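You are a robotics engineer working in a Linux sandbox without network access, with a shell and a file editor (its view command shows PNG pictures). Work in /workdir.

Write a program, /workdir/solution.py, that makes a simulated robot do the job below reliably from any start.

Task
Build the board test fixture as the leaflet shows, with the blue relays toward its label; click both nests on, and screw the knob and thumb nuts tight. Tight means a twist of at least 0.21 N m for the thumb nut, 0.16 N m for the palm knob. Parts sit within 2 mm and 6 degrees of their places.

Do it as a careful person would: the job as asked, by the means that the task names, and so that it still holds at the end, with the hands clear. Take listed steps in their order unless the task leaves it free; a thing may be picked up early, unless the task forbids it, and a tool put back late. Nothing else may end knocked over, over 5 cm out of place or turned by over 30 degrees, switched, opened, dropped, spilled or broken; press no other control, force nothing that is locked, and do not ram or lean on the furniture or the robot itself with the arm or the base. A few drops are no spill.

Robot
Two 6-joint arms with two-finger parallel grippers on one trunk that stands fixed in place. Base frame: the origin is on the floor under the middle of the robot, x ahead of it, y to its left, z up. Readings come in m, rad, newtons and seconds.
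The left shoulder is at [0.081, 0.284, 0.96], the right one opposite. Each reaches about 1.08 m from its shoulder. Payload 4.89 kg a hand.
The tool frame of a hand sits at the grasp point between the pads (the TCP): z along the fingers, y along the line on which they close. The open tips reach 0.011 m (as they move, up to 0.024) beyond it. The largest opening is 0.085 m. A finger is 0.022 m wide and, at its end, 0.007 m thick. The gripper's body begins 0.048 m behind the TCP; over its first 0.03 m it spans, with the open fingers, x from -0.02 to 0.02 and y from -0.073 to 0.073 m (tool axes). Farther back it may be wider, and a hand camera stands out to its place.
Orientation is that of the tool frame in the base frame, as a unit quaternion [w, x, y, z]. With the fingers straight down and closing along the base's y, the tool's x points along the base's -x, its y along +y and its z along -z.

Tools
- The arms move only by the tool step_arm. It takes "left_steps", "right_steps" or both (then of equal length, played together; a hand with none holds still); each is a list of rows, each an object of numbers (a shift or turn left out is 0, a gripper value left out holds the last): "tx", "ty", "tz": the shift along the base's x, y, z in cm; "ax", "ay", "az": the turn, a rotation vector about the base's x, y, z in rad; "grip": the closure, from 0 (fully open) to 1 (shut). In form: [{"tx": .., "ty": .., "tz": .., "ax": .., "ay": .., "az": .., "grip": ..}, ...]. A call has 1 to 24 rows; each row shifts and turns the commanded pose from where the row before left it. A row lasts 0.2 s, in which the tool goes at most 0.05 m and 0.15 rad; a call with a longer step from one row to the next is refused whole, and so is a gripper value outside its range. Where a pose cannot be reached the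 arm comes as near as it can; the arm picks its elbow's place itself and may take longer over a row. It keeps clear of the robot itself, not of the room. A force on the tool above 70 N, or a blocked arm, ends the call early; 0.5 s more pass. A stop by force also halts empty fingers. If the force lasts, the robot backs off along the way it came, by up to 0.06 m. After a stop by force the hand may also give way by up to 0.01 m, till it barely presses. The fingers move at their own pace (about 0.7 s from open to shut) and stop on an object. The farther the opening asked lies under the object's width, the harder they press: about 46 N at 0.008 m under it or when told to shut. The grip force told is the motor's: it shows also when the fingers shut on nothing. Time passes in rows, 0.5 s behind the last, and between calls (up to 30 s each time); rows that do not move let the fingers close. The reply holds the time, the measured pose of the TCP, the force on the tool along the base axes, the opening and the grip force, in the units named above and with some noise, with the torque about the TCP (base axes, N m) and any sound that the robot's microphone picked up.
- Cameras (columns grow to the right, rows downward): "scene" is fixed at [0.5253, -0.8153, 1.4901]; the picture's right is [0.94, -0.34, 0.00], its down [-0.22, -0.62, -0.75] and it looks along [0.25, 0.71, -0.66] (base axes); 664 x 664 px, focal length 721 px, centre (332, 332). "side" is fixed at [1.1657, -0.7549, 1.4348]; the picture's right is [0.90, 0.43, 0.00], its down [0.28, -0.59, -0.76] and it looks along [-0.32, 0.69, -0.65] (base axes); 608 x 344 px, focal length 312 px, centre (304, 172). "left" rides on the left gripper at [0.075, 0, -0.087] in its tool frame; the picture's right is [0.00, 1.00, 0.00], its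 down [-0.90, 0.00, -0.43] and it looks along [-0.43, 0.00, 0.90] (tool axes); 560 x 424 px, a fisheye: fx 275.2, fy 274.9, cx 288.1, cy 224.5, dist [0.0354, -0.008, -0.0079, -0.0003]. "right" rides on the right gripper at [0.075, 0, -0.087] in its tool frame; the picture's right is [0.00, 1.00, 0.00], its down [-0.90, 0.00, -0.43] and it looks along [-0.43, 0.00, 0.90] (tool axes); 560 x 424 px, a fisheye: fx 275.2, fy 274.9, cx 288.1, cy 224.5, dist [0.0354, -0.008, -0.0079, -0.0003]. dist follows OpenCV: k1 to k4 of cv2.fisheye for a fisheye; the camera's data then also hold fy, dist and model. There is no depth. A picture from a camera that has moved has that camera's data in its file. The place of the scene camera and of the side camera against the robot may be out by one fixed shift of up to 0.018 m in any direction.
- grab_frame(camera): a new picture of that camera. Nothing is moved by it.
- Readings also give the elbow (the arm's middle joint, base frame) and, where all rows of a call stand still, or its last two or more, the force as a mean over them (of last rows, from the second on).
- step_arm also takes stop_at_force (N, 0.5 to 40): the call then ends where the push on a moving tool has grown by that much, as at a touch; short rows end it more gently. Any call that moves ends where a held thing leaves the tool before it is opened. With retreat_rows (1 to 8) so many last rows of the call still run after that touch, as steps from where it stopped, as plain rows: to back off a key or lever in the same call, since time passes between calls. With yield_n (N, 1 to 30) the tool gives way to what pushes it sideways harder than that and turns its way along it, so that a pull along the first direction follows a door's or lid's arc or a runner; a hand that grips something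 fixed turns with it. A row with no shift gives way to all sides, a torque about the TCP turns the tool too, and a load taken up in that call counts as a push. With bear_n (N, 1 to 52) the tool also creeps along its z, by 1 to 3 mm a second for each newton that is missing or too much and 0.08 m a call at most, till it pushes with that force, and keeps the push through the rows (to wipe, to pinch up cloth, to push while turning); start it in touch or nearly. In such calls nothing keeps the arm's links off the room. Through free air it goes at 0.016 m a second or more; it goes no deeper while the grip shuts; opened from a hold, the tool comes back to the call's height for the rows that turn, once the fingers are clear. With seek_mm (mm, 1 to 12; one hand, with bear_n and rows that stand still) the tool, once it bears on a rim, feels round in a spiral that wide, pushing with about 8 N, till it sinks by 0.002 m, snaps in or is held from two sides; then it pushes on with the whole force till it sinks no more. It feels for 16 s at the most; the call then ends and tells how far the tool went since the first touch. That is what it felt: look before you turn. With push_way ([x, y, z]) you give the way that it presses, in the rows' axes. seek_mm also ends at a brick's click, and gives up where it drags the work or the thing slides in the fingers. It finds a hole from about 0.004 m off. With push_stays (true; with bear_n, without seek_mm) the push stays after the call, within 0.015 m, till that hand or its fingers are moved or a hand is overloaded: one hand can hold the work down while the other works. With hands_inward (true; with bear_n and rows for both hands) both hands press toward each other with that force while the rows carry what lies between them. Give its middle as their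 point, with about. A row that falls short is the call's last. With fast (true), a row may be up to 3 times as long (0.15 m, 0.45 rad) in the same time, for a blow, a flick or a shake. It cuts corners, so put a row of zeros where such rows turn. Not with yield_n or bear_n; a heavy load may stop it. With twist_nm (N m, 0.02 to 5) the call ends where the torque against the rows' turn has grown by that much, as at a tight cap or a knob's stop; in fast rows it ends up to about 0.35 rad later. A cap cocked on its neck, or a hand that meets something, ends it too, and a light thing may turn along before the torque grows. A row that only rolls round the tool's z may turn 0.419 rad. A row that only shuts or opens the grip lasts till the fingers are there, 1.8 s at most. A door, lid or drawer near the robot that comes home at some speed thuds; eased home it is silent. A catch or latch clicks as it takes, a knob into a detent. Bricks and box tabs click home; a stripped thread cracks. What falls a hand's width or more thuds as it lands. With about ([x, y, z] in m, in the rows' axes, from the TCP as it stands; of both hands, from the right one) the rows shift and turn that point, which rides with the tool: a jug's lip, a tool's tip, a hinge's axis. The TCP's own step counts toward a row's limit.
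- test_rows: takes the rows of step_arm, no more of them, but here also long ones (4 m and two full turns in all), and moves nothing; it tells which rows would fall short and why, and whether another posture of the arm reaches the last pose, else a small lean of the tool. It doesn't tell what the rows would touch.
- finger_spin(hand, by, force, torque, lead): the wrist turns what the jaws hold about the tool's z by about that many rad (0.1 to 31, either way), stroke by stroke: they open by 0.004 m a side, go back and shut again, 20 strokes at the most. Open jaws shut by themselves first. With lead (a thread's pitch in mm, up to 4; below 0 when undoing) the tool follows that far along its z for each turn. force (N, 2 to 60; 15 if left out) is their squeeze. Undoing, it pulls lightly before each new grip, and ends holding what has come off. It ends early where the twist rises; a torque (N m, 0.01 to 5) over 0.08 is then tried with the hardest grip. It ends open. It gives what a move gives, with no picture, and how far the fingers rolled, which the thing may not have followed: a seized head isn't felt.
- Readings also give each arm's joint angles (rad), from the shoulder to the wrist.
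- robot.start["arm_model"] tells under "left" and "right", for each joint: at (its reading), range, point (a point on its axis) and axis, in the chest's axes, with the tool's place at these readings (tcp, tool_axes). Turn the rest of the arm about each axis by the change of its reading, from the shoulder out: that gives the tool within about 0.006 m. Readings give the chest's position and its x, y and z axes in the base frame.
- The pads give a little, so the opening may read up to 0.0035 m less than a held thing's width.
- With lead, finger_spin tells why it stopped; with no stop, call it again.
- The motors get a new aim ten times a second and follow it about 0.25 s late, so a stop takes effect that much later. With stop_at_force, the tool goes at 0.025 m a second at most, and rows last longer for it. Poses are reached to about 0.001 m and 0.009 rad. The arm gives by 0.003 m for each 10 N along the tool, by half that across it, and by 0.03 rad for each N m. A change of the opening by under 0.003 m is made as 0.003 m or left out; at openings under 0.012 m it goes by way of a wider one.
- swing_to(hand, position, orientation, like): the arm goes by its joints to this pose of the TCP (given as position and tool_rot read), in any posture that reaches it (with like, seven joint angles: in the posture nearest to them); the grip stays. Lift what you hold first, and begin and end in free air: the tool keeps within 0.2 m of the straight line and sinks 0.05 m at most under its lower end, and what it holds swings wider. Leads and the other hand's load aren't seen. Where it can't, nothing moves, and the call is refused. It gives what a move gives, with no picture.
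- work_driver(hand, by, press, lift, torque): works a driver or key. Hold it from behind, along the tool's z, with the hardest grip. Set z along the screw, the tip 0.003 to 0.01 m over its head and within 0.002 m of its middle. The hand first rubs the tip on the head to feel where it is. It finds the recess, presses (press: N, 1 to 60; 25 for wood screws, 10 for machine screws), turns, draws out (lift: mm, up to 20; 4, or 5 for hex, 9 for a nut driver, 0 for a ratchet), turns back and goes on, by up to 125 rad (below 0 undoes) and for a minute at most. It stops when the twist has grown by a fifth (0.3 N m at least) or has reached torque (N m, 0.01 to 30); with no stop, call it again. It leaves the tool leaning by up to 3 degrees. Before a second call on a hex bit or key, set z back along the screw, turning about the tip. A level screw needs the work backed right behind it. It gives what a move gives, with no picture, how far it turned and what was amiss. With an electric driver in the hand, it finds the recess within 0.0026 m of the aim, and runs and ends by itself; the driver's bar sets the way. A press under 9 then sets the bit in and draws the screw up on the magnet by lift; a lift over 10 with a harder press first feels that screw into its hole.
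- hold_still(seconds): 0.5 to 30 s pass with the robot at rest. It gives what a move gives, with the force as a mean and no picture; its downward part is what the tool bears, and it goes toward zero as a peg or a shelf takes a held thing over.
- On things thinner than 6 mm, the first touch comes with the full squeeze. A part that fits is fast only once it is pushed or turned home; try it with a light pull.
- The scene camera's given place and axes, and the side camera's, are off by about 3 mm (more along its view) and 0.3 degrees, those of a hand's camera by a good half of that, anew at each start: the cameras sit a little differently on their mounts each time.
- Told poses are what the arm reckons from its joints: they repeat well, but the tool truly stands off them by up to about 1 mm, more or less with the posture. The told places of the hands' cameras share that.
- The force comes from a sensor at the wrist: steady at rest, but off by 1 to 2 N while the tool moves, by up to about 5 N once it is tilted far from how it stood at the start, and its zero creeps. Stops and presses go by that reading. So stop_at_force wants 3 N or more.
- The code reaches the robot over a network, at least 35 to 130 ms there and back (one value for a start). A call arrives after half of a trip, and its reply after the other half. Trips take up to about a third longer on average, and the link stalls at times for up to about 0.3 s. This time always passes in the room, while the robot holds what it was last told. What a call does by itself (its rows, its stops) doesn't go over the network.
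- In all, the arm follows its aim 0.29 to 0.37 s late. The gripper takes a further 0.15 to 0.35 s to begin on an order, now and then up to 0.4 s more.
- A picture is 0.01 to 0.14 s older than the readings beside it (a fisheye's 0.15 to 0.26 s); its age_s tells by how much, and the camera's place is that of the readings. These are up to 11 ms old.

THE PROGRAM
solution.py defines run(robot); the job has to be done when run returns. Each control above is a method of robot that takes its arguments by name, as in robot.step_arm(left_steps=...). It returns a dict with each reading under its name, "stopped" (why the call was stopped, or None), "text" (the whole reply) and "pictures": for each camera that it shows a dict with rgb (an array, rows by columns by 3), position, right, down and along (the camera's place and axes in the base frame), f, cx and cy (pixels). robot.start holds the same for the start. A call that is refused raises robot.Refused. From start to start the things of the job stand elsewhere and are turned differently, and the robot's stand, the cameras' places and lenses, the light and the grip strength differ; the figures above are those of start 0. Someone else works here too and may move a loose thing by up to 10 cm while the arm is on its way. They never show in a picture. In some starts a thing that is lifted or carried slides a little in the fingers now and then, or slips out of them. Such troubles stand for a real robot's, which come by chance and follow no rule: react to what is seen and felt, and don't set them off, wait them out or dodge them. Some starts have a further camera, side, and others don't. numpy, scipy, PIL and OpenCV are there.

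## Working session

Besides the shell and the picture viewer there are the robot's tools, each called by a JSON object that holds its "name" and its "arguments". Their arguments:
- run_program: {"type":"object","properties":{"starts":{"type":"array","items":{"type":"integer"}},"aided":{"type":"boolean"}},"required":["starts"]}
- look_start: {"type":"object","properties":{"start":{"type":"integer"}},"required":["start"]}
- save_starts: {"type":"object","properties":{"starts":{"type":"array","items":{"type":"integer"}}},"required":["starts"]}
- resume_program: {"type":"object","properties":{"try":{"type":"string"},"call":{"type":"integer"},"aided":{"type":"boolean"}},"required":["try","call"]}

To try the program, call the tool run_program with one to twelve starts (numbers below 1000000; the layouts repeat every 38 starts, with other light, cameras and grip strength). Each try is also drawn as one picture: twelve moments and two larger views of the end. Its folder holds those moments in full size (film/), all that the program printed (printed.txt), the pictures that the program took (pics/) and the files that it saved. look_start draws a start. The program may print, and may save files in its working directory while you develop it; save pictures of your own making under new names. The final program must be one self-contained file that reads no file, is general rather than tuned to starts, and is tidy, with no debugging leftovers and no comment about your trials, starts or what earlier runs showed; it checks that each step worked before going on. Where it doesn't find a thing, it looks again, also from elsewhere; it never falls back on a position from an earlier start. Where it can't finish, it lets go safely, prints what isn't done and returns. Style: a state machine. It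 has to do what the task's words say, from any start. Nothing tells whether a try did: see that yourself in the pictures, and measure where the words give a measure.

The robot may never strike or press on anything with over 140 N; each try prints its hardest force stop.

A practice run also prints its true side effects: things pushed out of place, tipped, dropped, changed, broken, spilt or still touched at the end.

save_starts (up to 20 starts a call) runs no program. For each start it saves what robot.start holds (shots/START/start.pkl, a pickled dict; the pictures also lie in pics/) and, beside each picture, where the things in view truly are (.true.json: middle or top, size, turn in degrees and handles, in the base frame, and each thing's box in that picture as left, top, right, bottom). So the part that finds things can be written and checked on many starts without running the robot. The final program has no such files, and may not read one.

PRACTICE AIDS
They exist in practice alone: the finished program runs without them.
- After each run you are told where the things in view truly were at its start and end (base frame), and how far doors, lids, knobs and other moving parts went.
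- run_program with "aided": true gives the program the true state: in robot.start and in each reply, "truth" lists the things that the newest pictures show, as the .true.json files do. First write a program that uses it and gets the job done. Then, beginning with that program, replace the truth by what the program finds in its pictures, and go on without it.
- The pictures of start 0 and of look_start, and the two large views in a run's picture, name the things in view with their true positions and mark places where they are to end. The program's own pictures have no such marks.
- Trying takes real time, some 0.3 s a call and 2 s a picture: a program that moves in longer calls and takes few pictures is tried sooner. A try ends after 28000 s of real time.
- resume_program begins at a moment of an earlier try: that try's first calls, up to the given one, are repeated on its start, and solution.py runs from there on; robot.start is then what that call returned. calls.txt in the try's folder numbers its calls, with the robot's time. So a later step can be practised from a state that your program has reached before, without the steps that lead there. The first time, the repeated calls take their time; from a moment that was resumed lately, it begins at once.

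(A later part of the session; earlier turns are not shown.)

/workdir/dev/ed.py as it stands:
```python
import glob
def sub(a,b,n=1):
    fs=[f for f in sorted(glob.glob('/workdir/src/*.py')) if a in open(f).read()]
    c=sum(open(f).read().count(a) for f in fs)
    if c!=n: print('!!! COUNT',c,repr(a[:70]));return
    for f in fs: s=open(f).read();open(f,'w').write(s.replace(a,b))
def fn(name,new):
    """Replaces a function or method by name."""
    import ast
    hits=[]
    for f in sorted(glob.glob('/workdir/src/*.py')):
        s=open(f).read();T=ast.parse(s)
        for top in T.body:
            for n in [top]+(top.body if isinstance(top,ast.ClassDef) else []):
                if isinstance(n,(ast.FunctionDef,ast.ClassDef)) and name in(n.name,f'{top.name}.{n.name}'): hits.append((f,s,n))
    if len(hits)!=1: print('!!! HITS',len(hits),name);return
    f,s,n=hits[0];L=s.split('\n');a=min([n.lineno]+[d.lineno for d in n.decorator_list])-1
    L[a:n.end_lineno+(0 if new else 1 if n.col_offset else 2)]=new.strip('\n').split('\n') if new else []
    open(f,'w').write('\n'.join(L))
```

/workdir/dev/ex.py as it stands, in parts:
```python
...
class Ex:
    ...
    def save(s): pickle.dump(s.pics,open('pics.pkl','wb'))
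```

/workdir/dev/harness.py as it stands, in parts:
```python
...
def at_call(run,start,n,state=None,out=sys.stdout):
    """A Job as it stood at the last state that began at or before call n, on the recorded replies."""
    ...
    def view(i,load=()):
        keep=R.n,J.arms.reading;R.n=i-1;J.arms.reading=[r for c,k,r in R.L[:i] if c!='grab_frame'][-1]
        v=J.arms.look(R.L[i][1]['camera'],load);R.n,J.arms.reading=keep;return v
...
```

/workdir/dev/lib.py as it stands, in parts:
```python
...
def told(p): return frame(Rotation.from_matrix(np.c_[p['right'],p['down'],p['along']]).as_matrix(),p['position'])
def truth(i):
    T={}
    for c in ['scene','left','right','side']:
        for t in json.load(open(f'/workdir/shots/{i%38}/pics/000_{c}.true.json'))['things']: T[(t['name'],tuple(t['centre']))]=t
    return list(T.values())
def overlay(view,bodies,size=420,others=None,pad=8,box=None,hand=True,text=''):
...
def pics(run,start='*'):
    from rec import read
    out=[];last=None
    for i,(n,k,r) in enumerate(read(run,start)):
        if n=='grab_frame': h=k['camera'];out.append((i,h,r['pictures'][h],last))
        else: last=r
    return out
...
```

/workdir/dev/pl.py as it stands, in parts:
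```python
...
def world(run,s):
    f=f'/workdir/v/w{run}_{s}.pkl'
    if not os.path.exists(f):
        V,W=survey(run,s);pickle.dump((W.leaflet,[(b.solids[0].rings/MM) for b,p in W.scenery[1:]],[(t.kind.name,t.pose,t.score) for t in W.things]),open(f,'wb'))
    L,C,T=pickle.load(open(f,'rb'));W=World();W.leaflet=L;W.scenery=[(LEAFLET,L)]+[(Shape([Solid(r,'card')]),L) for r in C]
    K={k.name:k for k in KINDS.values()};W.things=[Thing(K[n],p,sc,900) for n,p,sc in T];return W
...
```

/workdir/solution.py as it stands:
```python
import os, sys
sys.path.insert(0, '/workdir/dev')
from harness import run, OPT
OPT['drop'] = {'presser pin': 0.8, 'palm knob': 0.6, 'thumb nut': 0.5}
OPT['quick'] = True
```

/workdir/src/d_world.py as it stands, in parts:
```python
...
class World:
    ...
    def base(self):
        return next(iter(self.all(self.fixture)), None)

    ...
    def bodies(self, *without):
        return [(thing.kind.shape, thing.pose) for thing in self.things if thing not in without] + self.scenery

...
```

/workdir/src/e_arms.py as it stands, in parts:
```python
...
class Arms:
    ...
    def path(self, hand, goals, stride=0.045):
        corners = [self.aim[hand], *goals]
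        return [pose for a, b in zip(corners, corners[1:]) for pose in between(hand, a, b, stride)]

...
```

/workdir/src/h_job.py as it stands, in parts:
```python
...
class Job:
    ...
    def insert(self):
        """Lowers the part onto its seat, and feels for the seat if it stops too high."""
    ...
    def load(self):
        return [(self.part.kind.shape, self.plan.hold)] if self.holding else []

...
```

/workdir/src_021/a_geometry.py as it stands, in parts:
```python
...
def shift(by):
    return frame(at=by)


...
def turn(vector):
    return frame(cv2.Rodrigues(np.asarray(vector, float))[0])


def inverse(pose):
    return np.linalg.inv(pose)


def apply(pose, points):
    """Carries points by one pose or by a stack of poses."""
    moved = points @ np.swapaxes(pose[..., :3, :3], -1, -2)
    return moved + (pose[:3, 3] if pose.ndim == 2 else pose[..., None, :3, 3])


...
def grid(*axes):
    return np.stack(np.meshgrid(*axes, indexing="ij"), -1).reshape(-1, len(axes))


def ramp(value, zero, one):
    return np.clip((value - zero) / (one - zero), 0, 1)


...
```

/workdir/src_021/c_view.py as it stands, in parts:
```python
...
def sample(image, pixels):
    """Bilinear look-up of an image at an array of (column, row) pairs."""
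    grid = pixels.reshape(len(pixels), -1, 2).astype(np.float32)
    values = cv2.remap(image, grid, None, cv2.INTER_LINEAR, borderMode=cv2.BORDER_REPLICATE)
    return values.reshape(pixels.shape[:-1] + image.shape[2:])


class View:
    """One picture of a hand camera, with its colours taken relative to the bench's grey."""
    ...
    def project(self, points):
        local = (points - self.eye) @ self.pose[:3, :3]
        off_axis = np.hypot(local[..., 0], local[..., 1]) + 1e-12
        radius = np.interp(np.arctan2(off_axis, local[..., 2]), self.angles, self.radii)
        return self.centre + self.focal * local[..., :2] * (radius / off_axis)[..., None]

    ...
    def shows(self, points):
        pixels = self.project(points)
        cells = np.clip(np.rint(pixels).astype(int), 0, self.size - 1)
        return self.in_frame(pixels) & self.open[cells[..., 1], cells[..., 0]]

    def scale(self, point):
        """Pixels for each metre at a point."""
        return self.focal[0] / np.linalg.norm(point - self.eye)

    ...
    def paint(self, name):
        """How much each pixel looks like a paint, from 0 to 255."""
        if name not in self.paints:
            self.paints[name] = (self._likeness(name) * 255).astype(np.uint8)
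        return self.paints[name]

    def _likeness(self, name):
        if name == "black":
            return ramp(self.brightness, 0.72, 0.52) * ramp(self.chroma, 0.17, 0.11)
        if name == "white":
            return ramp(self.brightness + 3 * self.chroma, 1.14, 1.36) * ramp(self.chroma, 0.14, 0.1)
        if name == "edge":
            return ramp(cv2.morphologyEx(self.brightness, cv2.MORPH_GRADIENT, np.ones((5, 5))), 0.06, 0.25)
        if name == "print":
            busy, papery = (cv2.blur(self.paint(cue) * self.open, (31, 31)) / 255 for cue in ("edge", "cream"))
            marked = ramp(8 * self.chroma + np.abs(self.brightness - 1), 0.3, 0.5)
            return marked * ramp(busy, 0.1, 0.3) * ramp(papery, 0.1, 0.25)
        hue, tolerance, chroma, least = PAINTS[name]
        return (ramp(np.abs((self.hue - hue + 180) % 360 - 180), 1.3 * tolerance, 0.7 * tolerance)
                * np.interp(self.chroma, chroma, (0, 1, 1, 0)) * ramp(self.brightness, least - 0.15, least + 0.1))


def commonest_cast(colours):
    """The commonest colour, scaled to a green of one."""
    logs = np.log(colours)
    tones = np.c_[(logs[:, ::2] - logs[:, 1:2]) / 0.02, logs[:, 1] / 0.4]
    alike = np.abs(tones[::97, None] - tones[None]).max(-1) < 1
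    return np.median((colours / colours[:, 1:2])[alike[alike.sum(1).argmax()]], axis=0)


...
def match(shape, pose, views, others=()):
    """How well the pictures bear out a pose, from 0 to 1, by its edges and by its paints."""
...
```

```bash
cd /workdir; N=200 python3 dev/lg.py 22:77 | tail -50
```

```text
== 77 layout 1
[56] grasp pillar [698.3, 327.2, 760.5] up1.00 s0.85 l c0.3 lean0/0 g6/6 err(-1,-1,0;0/0) 
[73]   SEEK 12 [-2.8, 0.7, 1.2, -0.2, -0.9, 0.1] None
[107] grasp pillar [644.4, 341.9, 747.3] up-0.02 s0.82 l c8.7 lean52/39 g6/6 err(-1,-0,1;91/90) 
[231] grasp nest [720.6, 446.2, 745.7] up1.00 s0.92 l c2.0 lean10/10 g6/6 ERR(86,150,1;0/0) 
[241]   hold [-0.3, -0.1, 0.3, -0.0, -0.5, 0.0] 0.92 ERR(23,-317,94;0/0)
[245]   hold [-0.1, 0.0, 0.2, -0.0, -0.2, -0.0] 0.92 ERR(44,-349,64;1/0)
[251]   sits True nest 1 0.85 empty [0.0] ERR(43,-349,52;0/0)
[358] grasp presser pin [949.0, 262.5, 755.7] up1.00 s0.84 l c0.6 lean0/0 g6/6 err(-1,-1,-0;0/0) 
[367]   DROP presser pin [750.5, 45.8, 892.1]
[378] follow > choose  [([611.6, 100.1, 756.4], 0.58)]
[378] audit > choose  
[382] grasp presser pin [766.9, 62.1, 745.7] up0.20 s0.91 l c15.9 lean16/12 g6/6 RELAY err(-0,-1,-0;78/79) 
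[397] set_down > choose  
[403] grasp presser pin [614.4, 37.8, 746.7] up0.24 s0.82 l c7.5 lean52/24 g6/6 err(-1,-0,1;76/79) 
[427] grasp presser pin [610.7, 99.8, 756.5] up1.00 s0.97 l c0.2 lean1/0 g6/6 err(-0,-0,1;1/0) 
[440]   DROP presser pin [679.2, -53.4, 904.9]
[451] follow > choose  []
[469] search > choose  [([681.6, -53.0, 824.8], 0.51)]
[474] choose presser pin [681.6, -53.0, 824.8] up1.00 s0.51  ERR(-8,-7,-10;0/79) 
[490] search > choose  [([689.5, -45.9, 835.0], 0.64)]
[495] choose presser pin [689.5, -45.9, 835.0] up0.19 s0.64  err(-0,0,-0;79/79) 
[531] search > choose  [([1013.2, 135.8, 774.2], 0.51)]
[531] audit > choose  
[536] choose presser pin [1013.2, 135.8, 774.2] up0.84 s0.51  ERR(323,182,-61;33/79) 
[594] search SETBACK nothing found 
[638] search > choose  [([985.0, -274.2, 772.6], 0.54)]
[638] audit > choose  
[643] choose presser pin [985.0, -274.2, 772.6] up0.84 s0.54  ERR(295,-228,-62;33/79) 
[710] search SETBACK nothing found 
[712] withdraw > None   | 79) cpu161 t1336 real24 
```

```bash
cd /workdir; cat > /tmp/t1.py <<'E'
import sys;sys.path.insert(0,'/workdir/dev')
from harness import *
J=at_call(22,77,491,'study');print(J.state,J.part.middle,J.pics(440,496))
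p=J.part.pose;ims=[]
O=J.world.bodies(J.part)
for i in J.pics(440,496):
    v=J.view(i)
    if v.shows(J.part.middle) and v.scale(J.part.middle)>1000:
        s=match(PIN,p,[v],O)
        ims.append(overlay(v,[(PIN,p)],260,O,pad=25,text=f'{i} {s:.2f} {match.last.round(2)}'))
        c=v.project(apply(p,PIN.corners));lo,hi=c.min(0)-25,c.max(0)+25;m=(lo+hi)/2;r=(hi-lo).max()/2;sc=260/2/r
        ims.append(cv2.cvtColor(cv2.warpAffine(v.paint('white'),np.array([[sc,0,-sc*(m[0]-r)],[0,sc,-sc*(m[1]-r)]]),(260,260)),cv2.COLOR_GRAY2RGB))
save(ims[-18:],6)
E
python3 /tmp/t1.py
```

```text
study [ 0.69 -0.05  0.83] [445, 447, 449, 451, 455, 458, 460, 463, 466, 469, 472, 474, 476, 479, 482, 485, 488, 490, 493, 495]
```

View /workdir/v/a.png

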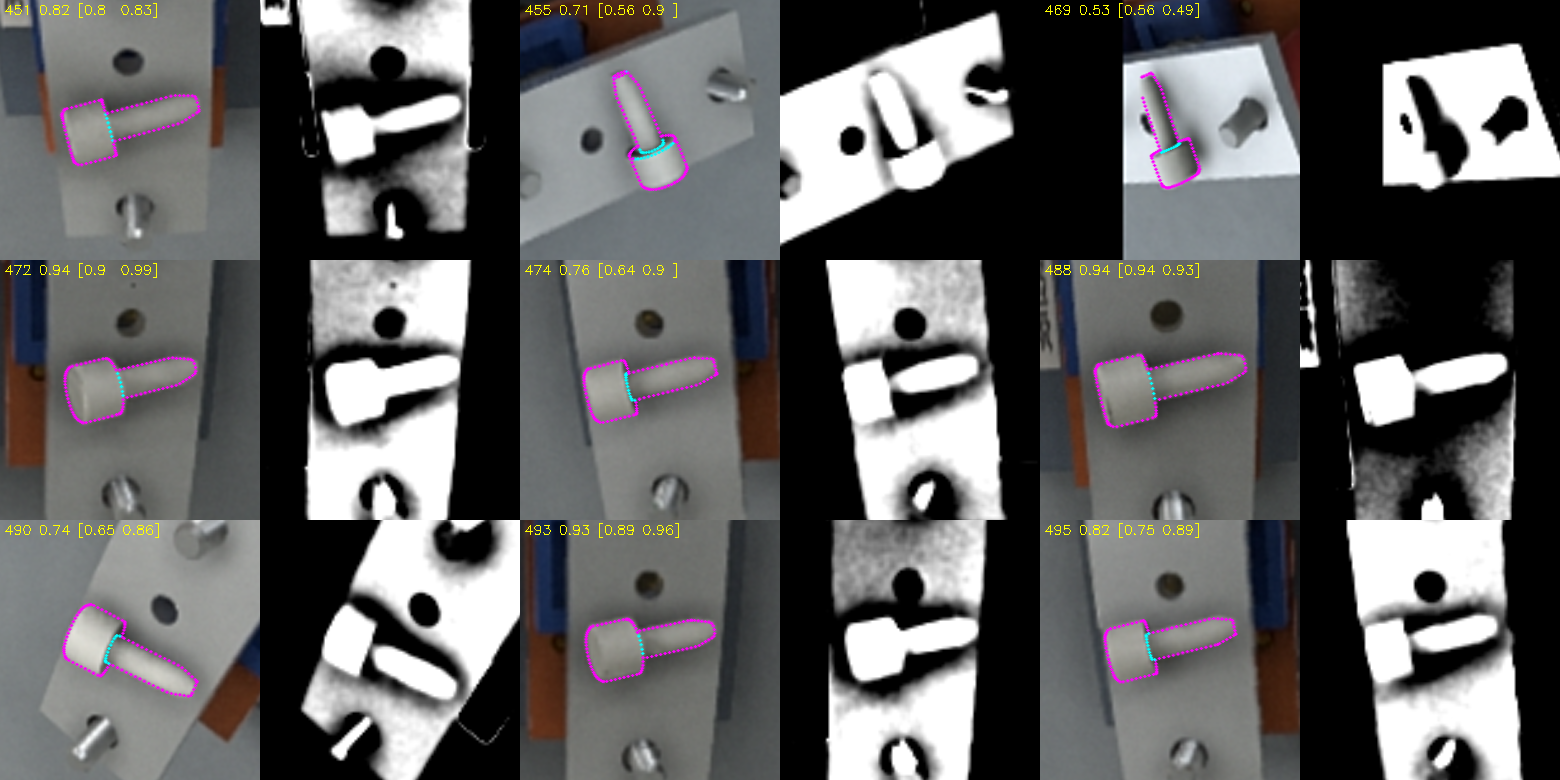

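```bash
cd /workdir; N=200 python3 dev/lg.py 22:96 | grep -n -i "pin\|search\|follow" | head -40; cat > /tmp/t2.py <<'E'
import sys;sys.path.insert(0,'/workdir/dev')
from harness import *
J=at_call(22,77,491,'study')
def white2(v):
    k=int(0.024*v.focal[0]/(v.eye[2]-BENCH-0.03))|1
    lum=v.brightness+2*v.chroma
    top=lum/cv2.morphologyEx(lum,cv2.MORPH_OPEN,cv2.getStructuringElement(cv2.MORPH_ELLIPSE,(k,k)))
    return v.paint('white')/255*ramp(top,1.06,1.2)
ims=[]
for i in (451,455,474,490,493,495):
    v=J.view(i)
    ims+=[v.rgb[::1,::1],np.dstack([v.paint('white')//2,np.uint8(white2(v)*255),np.uint8(white2(v)*255)])]
    px=v.project(apply(J.part.pose,np.array([[0,0,.027],[0,0,.012]]))).astype(int)
    pl=v.project(apply(J.world.base.pose,np.array([[.045,.012,.089],[-.05,0,.089],[-.012,0.012,.089]]))).astype(int)
    print(i,[(round(float(v.brightness[y,x]),2),round(float(v.chroma[y,x]),3),int(v.hue[y,x])) for x,y in np.r_[px,np.clip(pl,0,423)]])
save([cv2.resize(i,None,fx=.7,fy=.7,interpolation=cv2.INTER_AREA) for i in ims],4)
E
python3 /tmp/t2.py
```

```text
16:[361] grasp presser pin [892.0, -418.6, 755.8] up1.00 s0.93 r c0.2 lean0/0 g6/6 err(-1,-1,-0;0/0) 
17:[372]   DROP presser pin [629.3, -372.3, 905.4]
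18:[383] follow > choose  [([631.0, -380.0, 821.0], 0.53)]
20:[387] grasp presser pin [990.3, -272.3, 756.0] up1.00 s0.89 r c1.8 lean10/10 g6/6 err(-1,-0,-0;1/0) 
21:[410] choose presser pin [631.0, -380.0, 821.0] up0.33 s0.53  ERR(26,37,-2;71/0) 
22:[492]   SHORT search row 15 (row 15: the arm would meet the other arm; short by 0.037 m and 0.035 rad)
23:[492] search SETBACK the left hand was held up 
24:[507] search SETBACK nothing found 
25:[555] search > choose  [([946.6, -475.9, 782.7], 0.53)]
27:[560] choose presser pin [946.6, -475.9, 782.7] up-0.08 s0.53  ERR(342,-59,-40;94/0) 
28:[595]   SHORT search row 15 (row 15: the arm would meet the other arm; short by 0.037 m and 0.035 rad)
29:[595] search SETBACK the left hand was held up 
30:[610] search SETBACK nothing found 
451 [(1.38, 0.061, 50), (1.37, 0.059, 49), (1.0, 0.057, 55), (1.05, 0.034, 52), (0.99, 0.043, 62)]
455 [(1.73, 0.061, 46), (1.67, 0.063, 50), (1.21, 0.034, 41), (1.65, 0.033, 25), (1.25, 0.037, 37)]
474 [(1.64, 0.059, 47), (1.54, 0.053, 49), (1.08, 0.032, 38), (1.72, 0.025, 18), (1.24, 0.03, 25)]
490 [(1.69, 0.054, 47), (1.62, 0.054, 42), (1.34, 0.051, 46), (1.37, 0.028, 24), (1.26, 0.035, 37)]
493 [(1.58, 0.066, 49), (1.61, 0.058, 52), (0.94, 0.049, 60), (1.25, 0.022, 38), (1.24, 0.03, 35)]
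495 [(1.56, 0.06, 50), (1.47, 0.056, 54), (1.03, 0.038, 47), (1.79, 0.028, 0), (1.42, 0.027, 16)]
```

View /workdir/v/a.png

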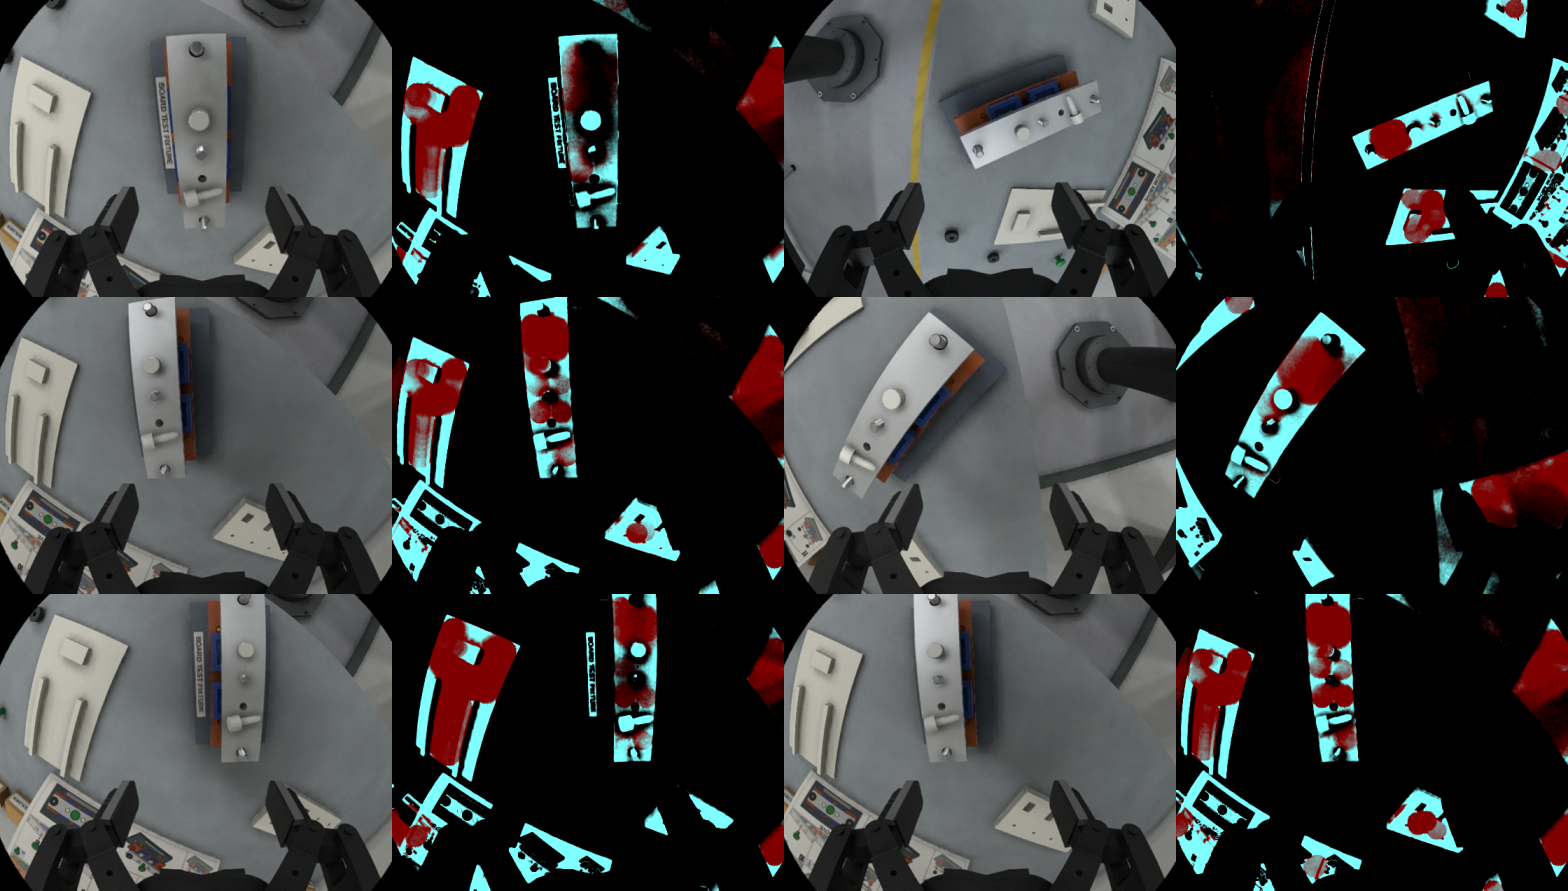

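```bash
cd /workdir; cat dev/sv.py dev/rec.py; ls runs | sed 's/_start.*//' | uniq -c | tr '\n' ' '; ls -la runs/005_start0 runs/016_start45| head -30
```

```text
from lib import *
NAMES={'fixture base':'base','brass pillar':'pillar','spring sleeve':'sleeve','board nest':'nest'}
def report(W,s,verbose=False):
    T=truth(s);used=set();out=[];sc=[]
    for t in T:
        n=NAMES.get(t['name'],t['name']);C=[x for x in W.things if x.kind.name==n]
        x=min(C,key=lambda x:np.linalg.norm(x.middle-t['centre']),default=None)
        if x is None or np.linalg.norm(x.middle-t['centre'])>.02: out.append(f"MISS {n} {t['centre']}");continue
        used.add(x);d=(x.middle-t['centre'])*1e3;tilt=np.arccos(abs(x.pose[2,2]) if x.kind.reversible else x.pose[2,2])/DEG
        p=360/x.kind.symmetry;dy=0 if x.kind.symmetry==ROUND else (np.arctan2(x.pose[1,0],x.pose[0,0])/DEG-t['yaw']+p/2)%p-p/2
        sc.append(x.score)
        if verbose or np.abs(d).max()>3 or abs(tilt-t['tilt'])>8 or abs(dy)>6 or x.score<CERTAIN: out.append(f"{n} d{d.round(1)} tilt {tilt:.0f}/{t['tilt']} dyaw {dy:.0f} s{x.score:.2f}")
    for k in KINDS.values():
        if len(W.all(k))!=len(k.places): out.append(f"COUNT {k.name} {[(x.middle.round(3).tolist(),round(float(x.score),2)) for x in W.all(k) if x not in used]}")
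    return f'median {np.median(sc):.2f} '+'; '.join(out)
def survey(run,s):
    V=views(run,s)[:14];W=World();W.leaflet=find_leaflet(V[:4] if run!=5 else V[2:6]+V[9:14]);W.leaflet=fit(LEAFLET,W.leaflet,V,LEVEL,8*MM)
    W.scenery=[(LEAFLET,W.leaflet),*find_cartons(V,W.leaflet)]
    W.update(V,KINDS.values());return V,W
if __name__=='__main__':
    for a in sys.argv[1:]:
        run,s=map(int,a.split(':'));t=time.time();V,W=survey(run,s)
        print(a,f'{time.time()-t:.0f}s',report(W,s),flush=True)
    save([overlay(v,W.bodies(),560,box=(0,0,560,424)) for v in V[5:14]],3)
import pickle,time,glob,os,cv2
def slim(r): return {**r,'pictures':{c:{k:v for k,v in p.items() if k!='rgb'} for c,p in (r.get('pictures') or {}).items()}}
class Rec:
    """Wraps the robot and records every call and reply."""
    def __init__(s,robot): s._r=robot;s.start=robot.start;s.Refused=robot.Refused;s.f=open('rec.pkl','wb');s.n=0;s.truth=[];pickle.dump(('start',{},slim(robot.start)),s.f)
    def __getattr__(s,name):
        def call(**k):
            r=getattr(s._r,name)(**k);s.n+=1;s.truth=r.get('truth') or [];pickle.dump((name,k,slim(r)),s.f);s.f.flush();return r
        return call
class Pic(dict):
    def __missing__(s,k): return cv2.imread(s['file'])[...,::-1].copy()
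def folder(run,start='*'): return glob.glob(f'/workdir/runs/{int(run):03d}_start{start}')[0]
def read(run,start='*'):
    d=folder(run,start);f=open(d+'/rec.pkl','rb');L=[]
    files=iter(sorted([x for x in glob.glob(d+'/pics/*.png') if '/000_' not in x],key=lambda x:int(os.path.basename(x).split('_')[0])))
    while True:
        try: n,k,r=pickle.load(f)
        except Exception: return L
        if n=='grab_frame':
            c=k['camera']
            if 'rgb' not in r['pictures'][c]: r['pictures'][c]=Pic(r['pictures'][c],file=next(files,None))
        L.append((n,k,r))
      1 003       1 004       9 005       1 006       1 007       1 008       1 009       1 010       1 011       1 012       1 013       1 014       1 015       6 016       2 017       2 018       4 019       8 020       8 021       4 022 runs/016_start45:
total 1036
drwxr-xr-x  2 agent agent   4096 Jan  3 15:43 .
drwxr-xr-x 57 agent agent   4096 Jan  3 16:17 ..
-rw-r--r--  1 agent agent    545 Jan  1  1970 calls.txt
-rw-r--r--  1 agent agent 980352 Jan  1  1970 film.png
-rw-r--r--  1 agent agent     13 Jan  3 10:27 printed.txt
-rw-r--r--  1 agent agent  56717 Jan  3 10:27 rec.pkl
-rw-r--r--  1 agent agent   1010 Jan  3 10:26 solution.pyls: cannot access 'runs/005_start0': No such file or directory
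```

```bash
cd /workdir; ls -d runs/005* runs/022*; ls runs/022_start77/pics | wc -l; ls shots | head -50 | tr '\n' ' '; ls shots/3/pics
```

```text
runs/005_start1
runs/005_start10
runs/005_start14
runs/005_start15
runs/005_start17
runs/005_start2
runs/005_start23
runs/005_start35
runs/005_start7
runs/022_start111
runs/022_start77
runs/022_start78
runs/022_start96
442
0 1 10 11 12 13 14 15 16 17 18 19 2 20 21 22 23 24 25 26 27 28 29 3 30 31 32 33 34 35 36 37 38 39 4 5 6 7 8 9 000_left.json
000_left.png
000_left.true.json
000_right.json
000_right.png
000_right.true.json
000_scene.json
000_scene.png
000_scene.true.json
000_side.json
000_side.png
000_side.true.json
```

```bash
cd /workdir; cat > /tmp/t3.py <<'E'
import sys;sys.path.insert(0,'/workdir/dev')
from lib import *
def stat(v,pts):
    ok=v.shows(pts)
    if ok.mean()<.9: return None
    px=v.project(pts)
    ch=sample(v.chroma,px);h=sample(np.cos(v.hue*DEG)*v.chroma,px),sample(np.sin(v.hue*DEG)*v.chroma,px);b=sample(v.brightness,px)
    return np.r_[np.median(b),np.median(h[0])*100,np.median(h[1])*100]
for s in range(40):
    S=pickle.load(open(f'shots/{s}/start.pkl','rb'));T=truth(s);out={'pin':[],'plate':[],'rack':[]}
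    for h in HANDS:
        p=S['pictures'][h];v=View(h,p,told(p)@inverse(MOUNT),MOUNT,.085)
        for t in T:
            c=np.array(t['centre'])
            if t['name']=='presser pin' and t['tilt']<10:
                r=stat(v,c+grid([-.002,0,.002],[-.002,0,.002],[.014]))
                if r is not None and v.scale(c)>520: out['pin'].append(r)
            if t['name']=='press plate':
                r=stat(v,apply(shift(c)@turn(Z*t['yaw']*DEG),grid([-.055,-.045,.045,.055],[-.008,.008],[-.0015])))
                if r is not None: out['plate'].append(r)
    if out['pin'] or out['plate']: print(s,'pin',[x.round(1).tolist() for x in out['pin']],'plate',[x.round(1).tolist() for x in out['plate']])
E
python3 /tmp/t3.py
```

```text
0 pin [[1.5, 2.9000000953674316, 3.5], [1.5, 2.5, 3.5999999046325684]] plate [[1.399999976158142, 2.4000000953674316, 1.600000023841858]]
1 pin [[1.399999976158142, 3.0, 4.300000190734863], [1.5, 2.700000047683716, 4.300000190734863]] plate []
2 pin [[0.4000000059604645, 2.5999999046325684, 4.300000190734863]] plate [[1.5, 2.0, 0.5], [1.5, 1.899999976158142, 1.100000023841858]]
3 pin [[1.600000023841858, 3.5, 4.400000095367432], [1.7000000476837158, 3.5, 4.900000095367432], [1.7000000476837158, 2.9000000953674316, 3.4000000953674316]] plate [[1.5, 2.5, 1.0]]
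4 pin [[1.2999999523162842, 0.20000000298023224, 0.6000000238418579]] plate [[1.2000000476837158, -0.0, -2.700000047683716]]
5 pin [[1.7999999523162842, 3.0, 4.300000190734863], [1.7000000476837158, 3.0999999046325684, 4.699999809265137]] plate [[1.5, 2.4000000953674316, 1.600000023841858], [1.600000023841858, 2.299999952316284, 1.5]]
6 pin [[1.600000023841858, 3.0999999046325684, 4.400000095367432], [1.600000023841858, 3.200000047683716, 4.900000095367432], [1.7000000476837158, 3.4000000953674316, 4.400000095367432]] plate [[1.600000023841858, 2.200000047683716, 1.600000023841858]]
7 pin [[1.600000023841858, 2.9000000953674316, 4.099999904632568], [1.600000023841858, 2.700000047683716, 3.200000047683716]] plate [[1.5, 2.5, 0.8999999761581421], [1.5, 2.299999952316284, 1.5]]
8 pin [[1.600000023841858, 3.700000047683716, 4.199999809265137], [1.600000023841858, 3.299999952316284, 4.199999809265137]] plate []
9 pin [] plate [[1.399999976158142, 1.899999976158142, 1.100000023841858]]
10 pin [[1.5, 2.5999999046325684, 4.599999904632568], [1.399999976158142, 2.299999952316284, 3.700000047683716], [1.7000000476837158, 3.4000000953674316, 4.800000190734863], [1.600000023841858, 3.799999952316284, 4.400000095367432]] plate [[1.7000000476837158, 2.200000047683716, 0.8999999761581421]]
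11 pin [[1.600000023841858, 4.900000095367432, 2.799999952316284]] plate [[1.2999999523162842, -0.699999988079071, 2.5]]
12 pin [[1.600000023841858, 2.9000000953674316, 3.5], [1.600000023841858, 2.700000047683716, 3.5]] plate [[1.399999976158142, 2.0999999046325684, 1.100000023841858]]
13 pin [[1.7000000476837158, 3.200000047683716, 4.099999904632568], [1.600000023841858, 3.5, 4.699999809265137], [1.5, 2.5, 2.9000000953674316]] plate [[1.5, 2.0999999046325684, 1.2999999523162842]]
14 pin [[1.7000000476837158, 3.700000047683716, 3.4000000953674316], [1.5, 3.0999999046325684, 4.800000190734863], [1.7000000476837158, 3.200000047683716, 4.5], [1.7000000476837158, 2.9000000953674316, 4.699999809265137]] plate [[1.7000000476837158, 1.899999976158142, 0.6000000238418579]]
15 pin [] plate [[1.5, -0.5, -2.5]]
16 pin [[1.600000023841858, 3.799999952316284, 4.199999809265137], [1.600000023841858, 3.799999952316284, 4.0], [1.5, 0.4000000059604645, 2.700000047683716]] plate []
17 pin [[1.600000023841858, 3.0999999046325684, 2.9000000953674316], [1.600000023841858, 3.0, 3.299999952316284], [1.600000023841858, 3.0999999046325684, 3.9000000953674316], [1.600000023841858, 2.5999999046325684, 4.599999904632568]] plate [[1.5, 2.5999999046325684, 0.5], [1.7000000476837158, 2.5999999046325684, -1.100000023841858]]
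18 pin [[1.600000023841858, 2.9000000953674316, 4.599999904632568]] plate [[1.399999976158142, 2.0999999046325684, 1.7999999523162842]]
19 pin [[1.7999999523162842, 4.099999904632568, 4.800000190734863], [1.7000000476837158, 4.099999904632568, 4.400000095367432]] plate []
20 pin [] plate [[1.5, 2.9000000953674316, 2.200000047683716]]
21 pin [] plate [[1.7000000476837158, 2.700000047683716, 1.0]]
22 pin [[1.5, -0.10000000149011612, -0.4000000059604645], [1.2999999523162842, -0.20000000298023224, -1.100000023841858]] plate [[1.399999976158142, 2.200000047683716, 0.8999999761581421]]
23 pin [] plate [[1.5, 2.0, 1.100000023841858]]
24 pin [] plate [[1.399999976158142, 3.0999999046325684, 2.299999952316284]]
25 pin [] plate [[1.2999999523162842, -0.6000000238418579, 2.799999952316284], [1.2000000476837158, -0.699999988079071, 2.700000047683716]]
26 pin [[1.600000023841858, 2.9000000953674316, 3.799999952316284]] plate []
27 pin [[1.600000023841858, 3.799999952316284, 4.099999904632568], [1.600000023841858, 3.299999952316284, 3.9000000953674316], [1.7000000476837158, 3.5999999046325684, 4.699999809265137]] plate [[1.5, 2.4000000953674316, 1.399999976158142], [1.5, 2.200000047683716, 1.2000000476837158]]
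28 pin [[1.600000023841858, -0.10000000149011612, 4.599999904632568], [1.600000023841858, 0.699999988079071, 5.800000190734863], [1.600000023841858, -0.20000000298023224, 5.0]] plate []
29 pin [[1.7000000476837158, 4.699999809265137, 4.400000095367432], [1.7000000476837158, 4.400000095367432, 4.699999809265137], [1.600000023841858, 4.099999904632568, 3.9000000953674316]] plate [[1.5, 3.200000047683716, 2.4000000953674316]]
30 pin [[1.600000023841858, 2.700000047683716, 4.0]] plate [[1.5, 2.0, 1.0]]
31 pin [[1.600000023841858, 3.799999952316284, 4.800000190734863], [1.7000000476837158, 3.5, 4.599999904632568]] plate [[1.7000000476837158, 2.299999952316284, 0.699999988079071]]
32 pin [] plate [[1.5, 2.5, 1.2000000476837158], [1.600000023841858, 2.5, 1.100000023841858]]
33 pin [[1.7000000476837158, 3.5, 5.0], [1.600000023841858, 3.4000000953674316, 4.699999809265137], [1.399999976158142, 2.700000047683716, 4.199999809265137], [1.5, 2.700000047683716, 4.199999809265137]] plate [[1.600000023841858, 2.5999999046325684, 1.899999976158142], [1.5, 2.4000000953674316, 1.5]]
34 pin [[1.600000023841858, 2.5999999046325684, 3.9000000953674316], [1.600000023841858, 2.299999952316284, 4.099999904632568]] plate [[1.399999976158142, 2.0, 1.600000023841858], [1.399999976158142, 1.7000000476837158, 1.7000000476837158]]
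35 pin [[1.600000023841858, 3.700000047683716, 4.400000095367432]] plate [[1.399999976158142, 3.0, 2.299999952316284]]
36 pin [[1.7000000476837158, 2.5999999046325684, 4.0], [1.600000023841858, 3.0999999046325684, 4.199999809265137]] plate [[1.2999999523162842, 2.299999952316284, 2.299999952316284]]
37 pin [[1.600000023841858, 3.0, 4.099999904632568], [1.600000023841858, 2.5, 3.5999999046325684], [1.7000000476837158, 2.799999952316284, 4.099999904632568]] plate [[1.7999999523162842, 0.4000000059604645, -1.2999999523162842]]
38 pin [[1.7000000476837158, 2.9000000953674316, 4.400000095367432]] plate [[1.399999976158142, 2.4000000953674316, 2.200000047683716], [1.399999976158142, 2.700000047683716, 2.299999952316284]]
39 pin [[1.5, 1.0, 5.199999809265137], [1.600000023841858, 3.299999952316284, 4.599999904632568]] plate [[1.399999976158142, -0.10000000149011612, 2.5999999046325684]]
```

```bash
cd /workdir; cat > /tmp/t2.py <<'E'
import sys;sys.path.insert(0,'/workdir/dev')
from harness import *
def yel(v):
    g,w,y=cv2.split(cv2.GaussianBlur(v.contrast,(0,0),1.3));return y/(g+.08)
ims=[]
for st,n,L in ((77,491,(451,455,474,493)),(96,383,None)):
  J=at_call(22,st,n)
  for i in L or J.pics(372,384)[:4]:
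    v=J.view(i)
    ims+=[v.rgb,np.uint8(cv2.applyColorMap(np.uint8(ramp(yel(v),-.01,.07)*255),cv2.COLORMAP_JET)[...,::-1]*(v.paint('white')[...,None]/255))]
save([cv2.resize(i,None,fx=.7,fy=.7,interpolation=cv2.INTER_AREA) for i in ims],4)
E
python3 /tmp/t2.py
```

```text
(no output)
```

View /workdir/v/a.png

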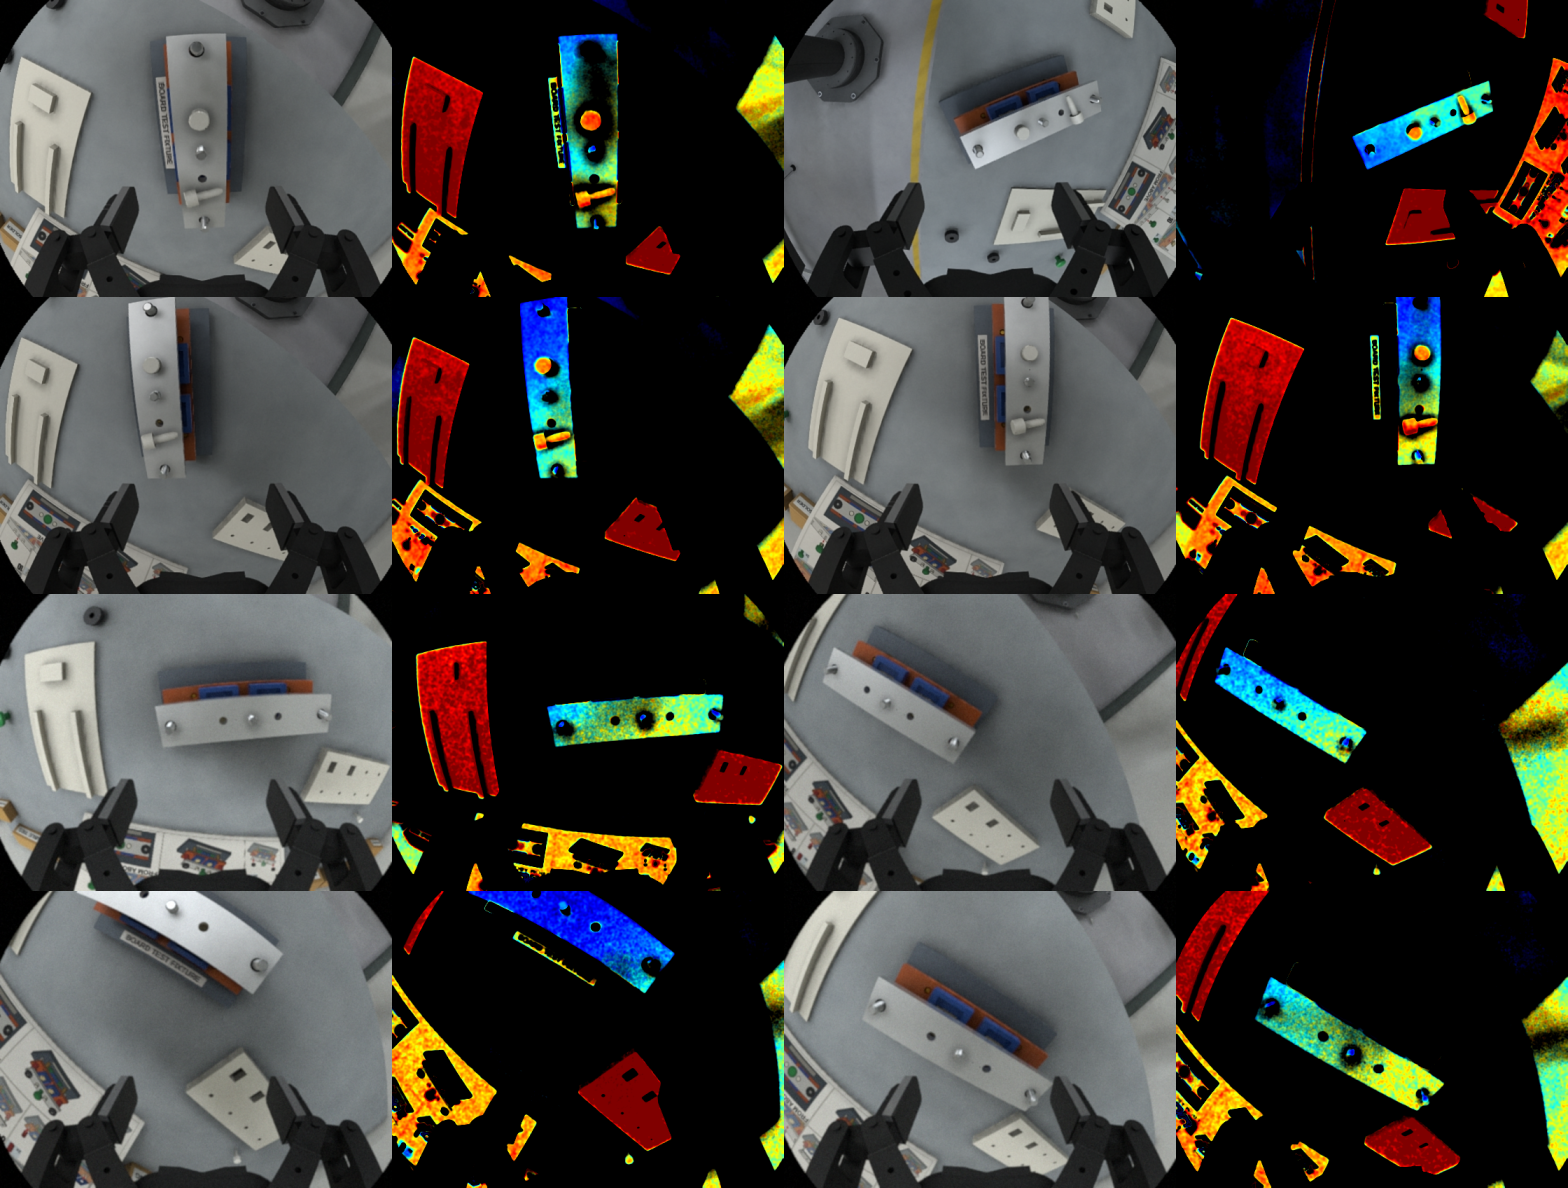

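```bash
cd /workdir; cp -r src src_022; cat > /tmp/e.py <<'E'
import sys;sys.path.insert(0,'/workdir/dev')
from ed import *
sub('''            return ramp(self.brightness + 3 * self.chroma, 1.14, 1.36) * ramp(self.chroma, 0.14, 0.1)
''','''            return self._small_and_white()
''')
sub('''

def commonest_cast(colours):''','''
    def _small_and_white(self):
        """Bright pixels, apart from those that share the tint of a wide bright surface round them."""
        bright = ramp(self.brightness + 3 * self.chroma, 1.14, 1.36) * ramp(self.chroma, 0.14, 0.1)
        window = (int(0.05 * self.focal[0] / max(self.eye[2] - BENCH - 0.05, 0.1)),) * 2
        tint = cv2.GaussianBlur(self.chroma * np.sin(self.hue * DEG), (0, 0), 1.2)
        share = cv2.blur(bright, window) + 1e-3
        unlike = np.abs(tint - cv2.blur(bright * tint, window) / share)
        return bright * np.maximum(ramp(share, 0.3, 0.17), ramp(unlike, 0.005, 0.015))


def commonest_cast(colours):''')
E
python3 /tmp/e.py; cat > /tmp/t2.py <<'E'
import sys;sys.path.insert(0,'/workdir/dev')
from harness import *
ims=[]
for st,n,L in ((77,491,(451,455,474,493)),(96,383,None)):
  J=at_call(22,st,n)
  for i in L or J.pics(372,384)[:2]+J.pics(355,362)[-2:]:
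    v=J.view(i)
    ims+=[v.rgb,np.dstack([v.paint('white')]*3)]
save([cv2.resize(i,None,fx=.7,fy=.7,interpolation=cv2.INTER_AREA) for i in ims],4)
E
python3 /tmp/t2.py
```

```text
(no output)
```

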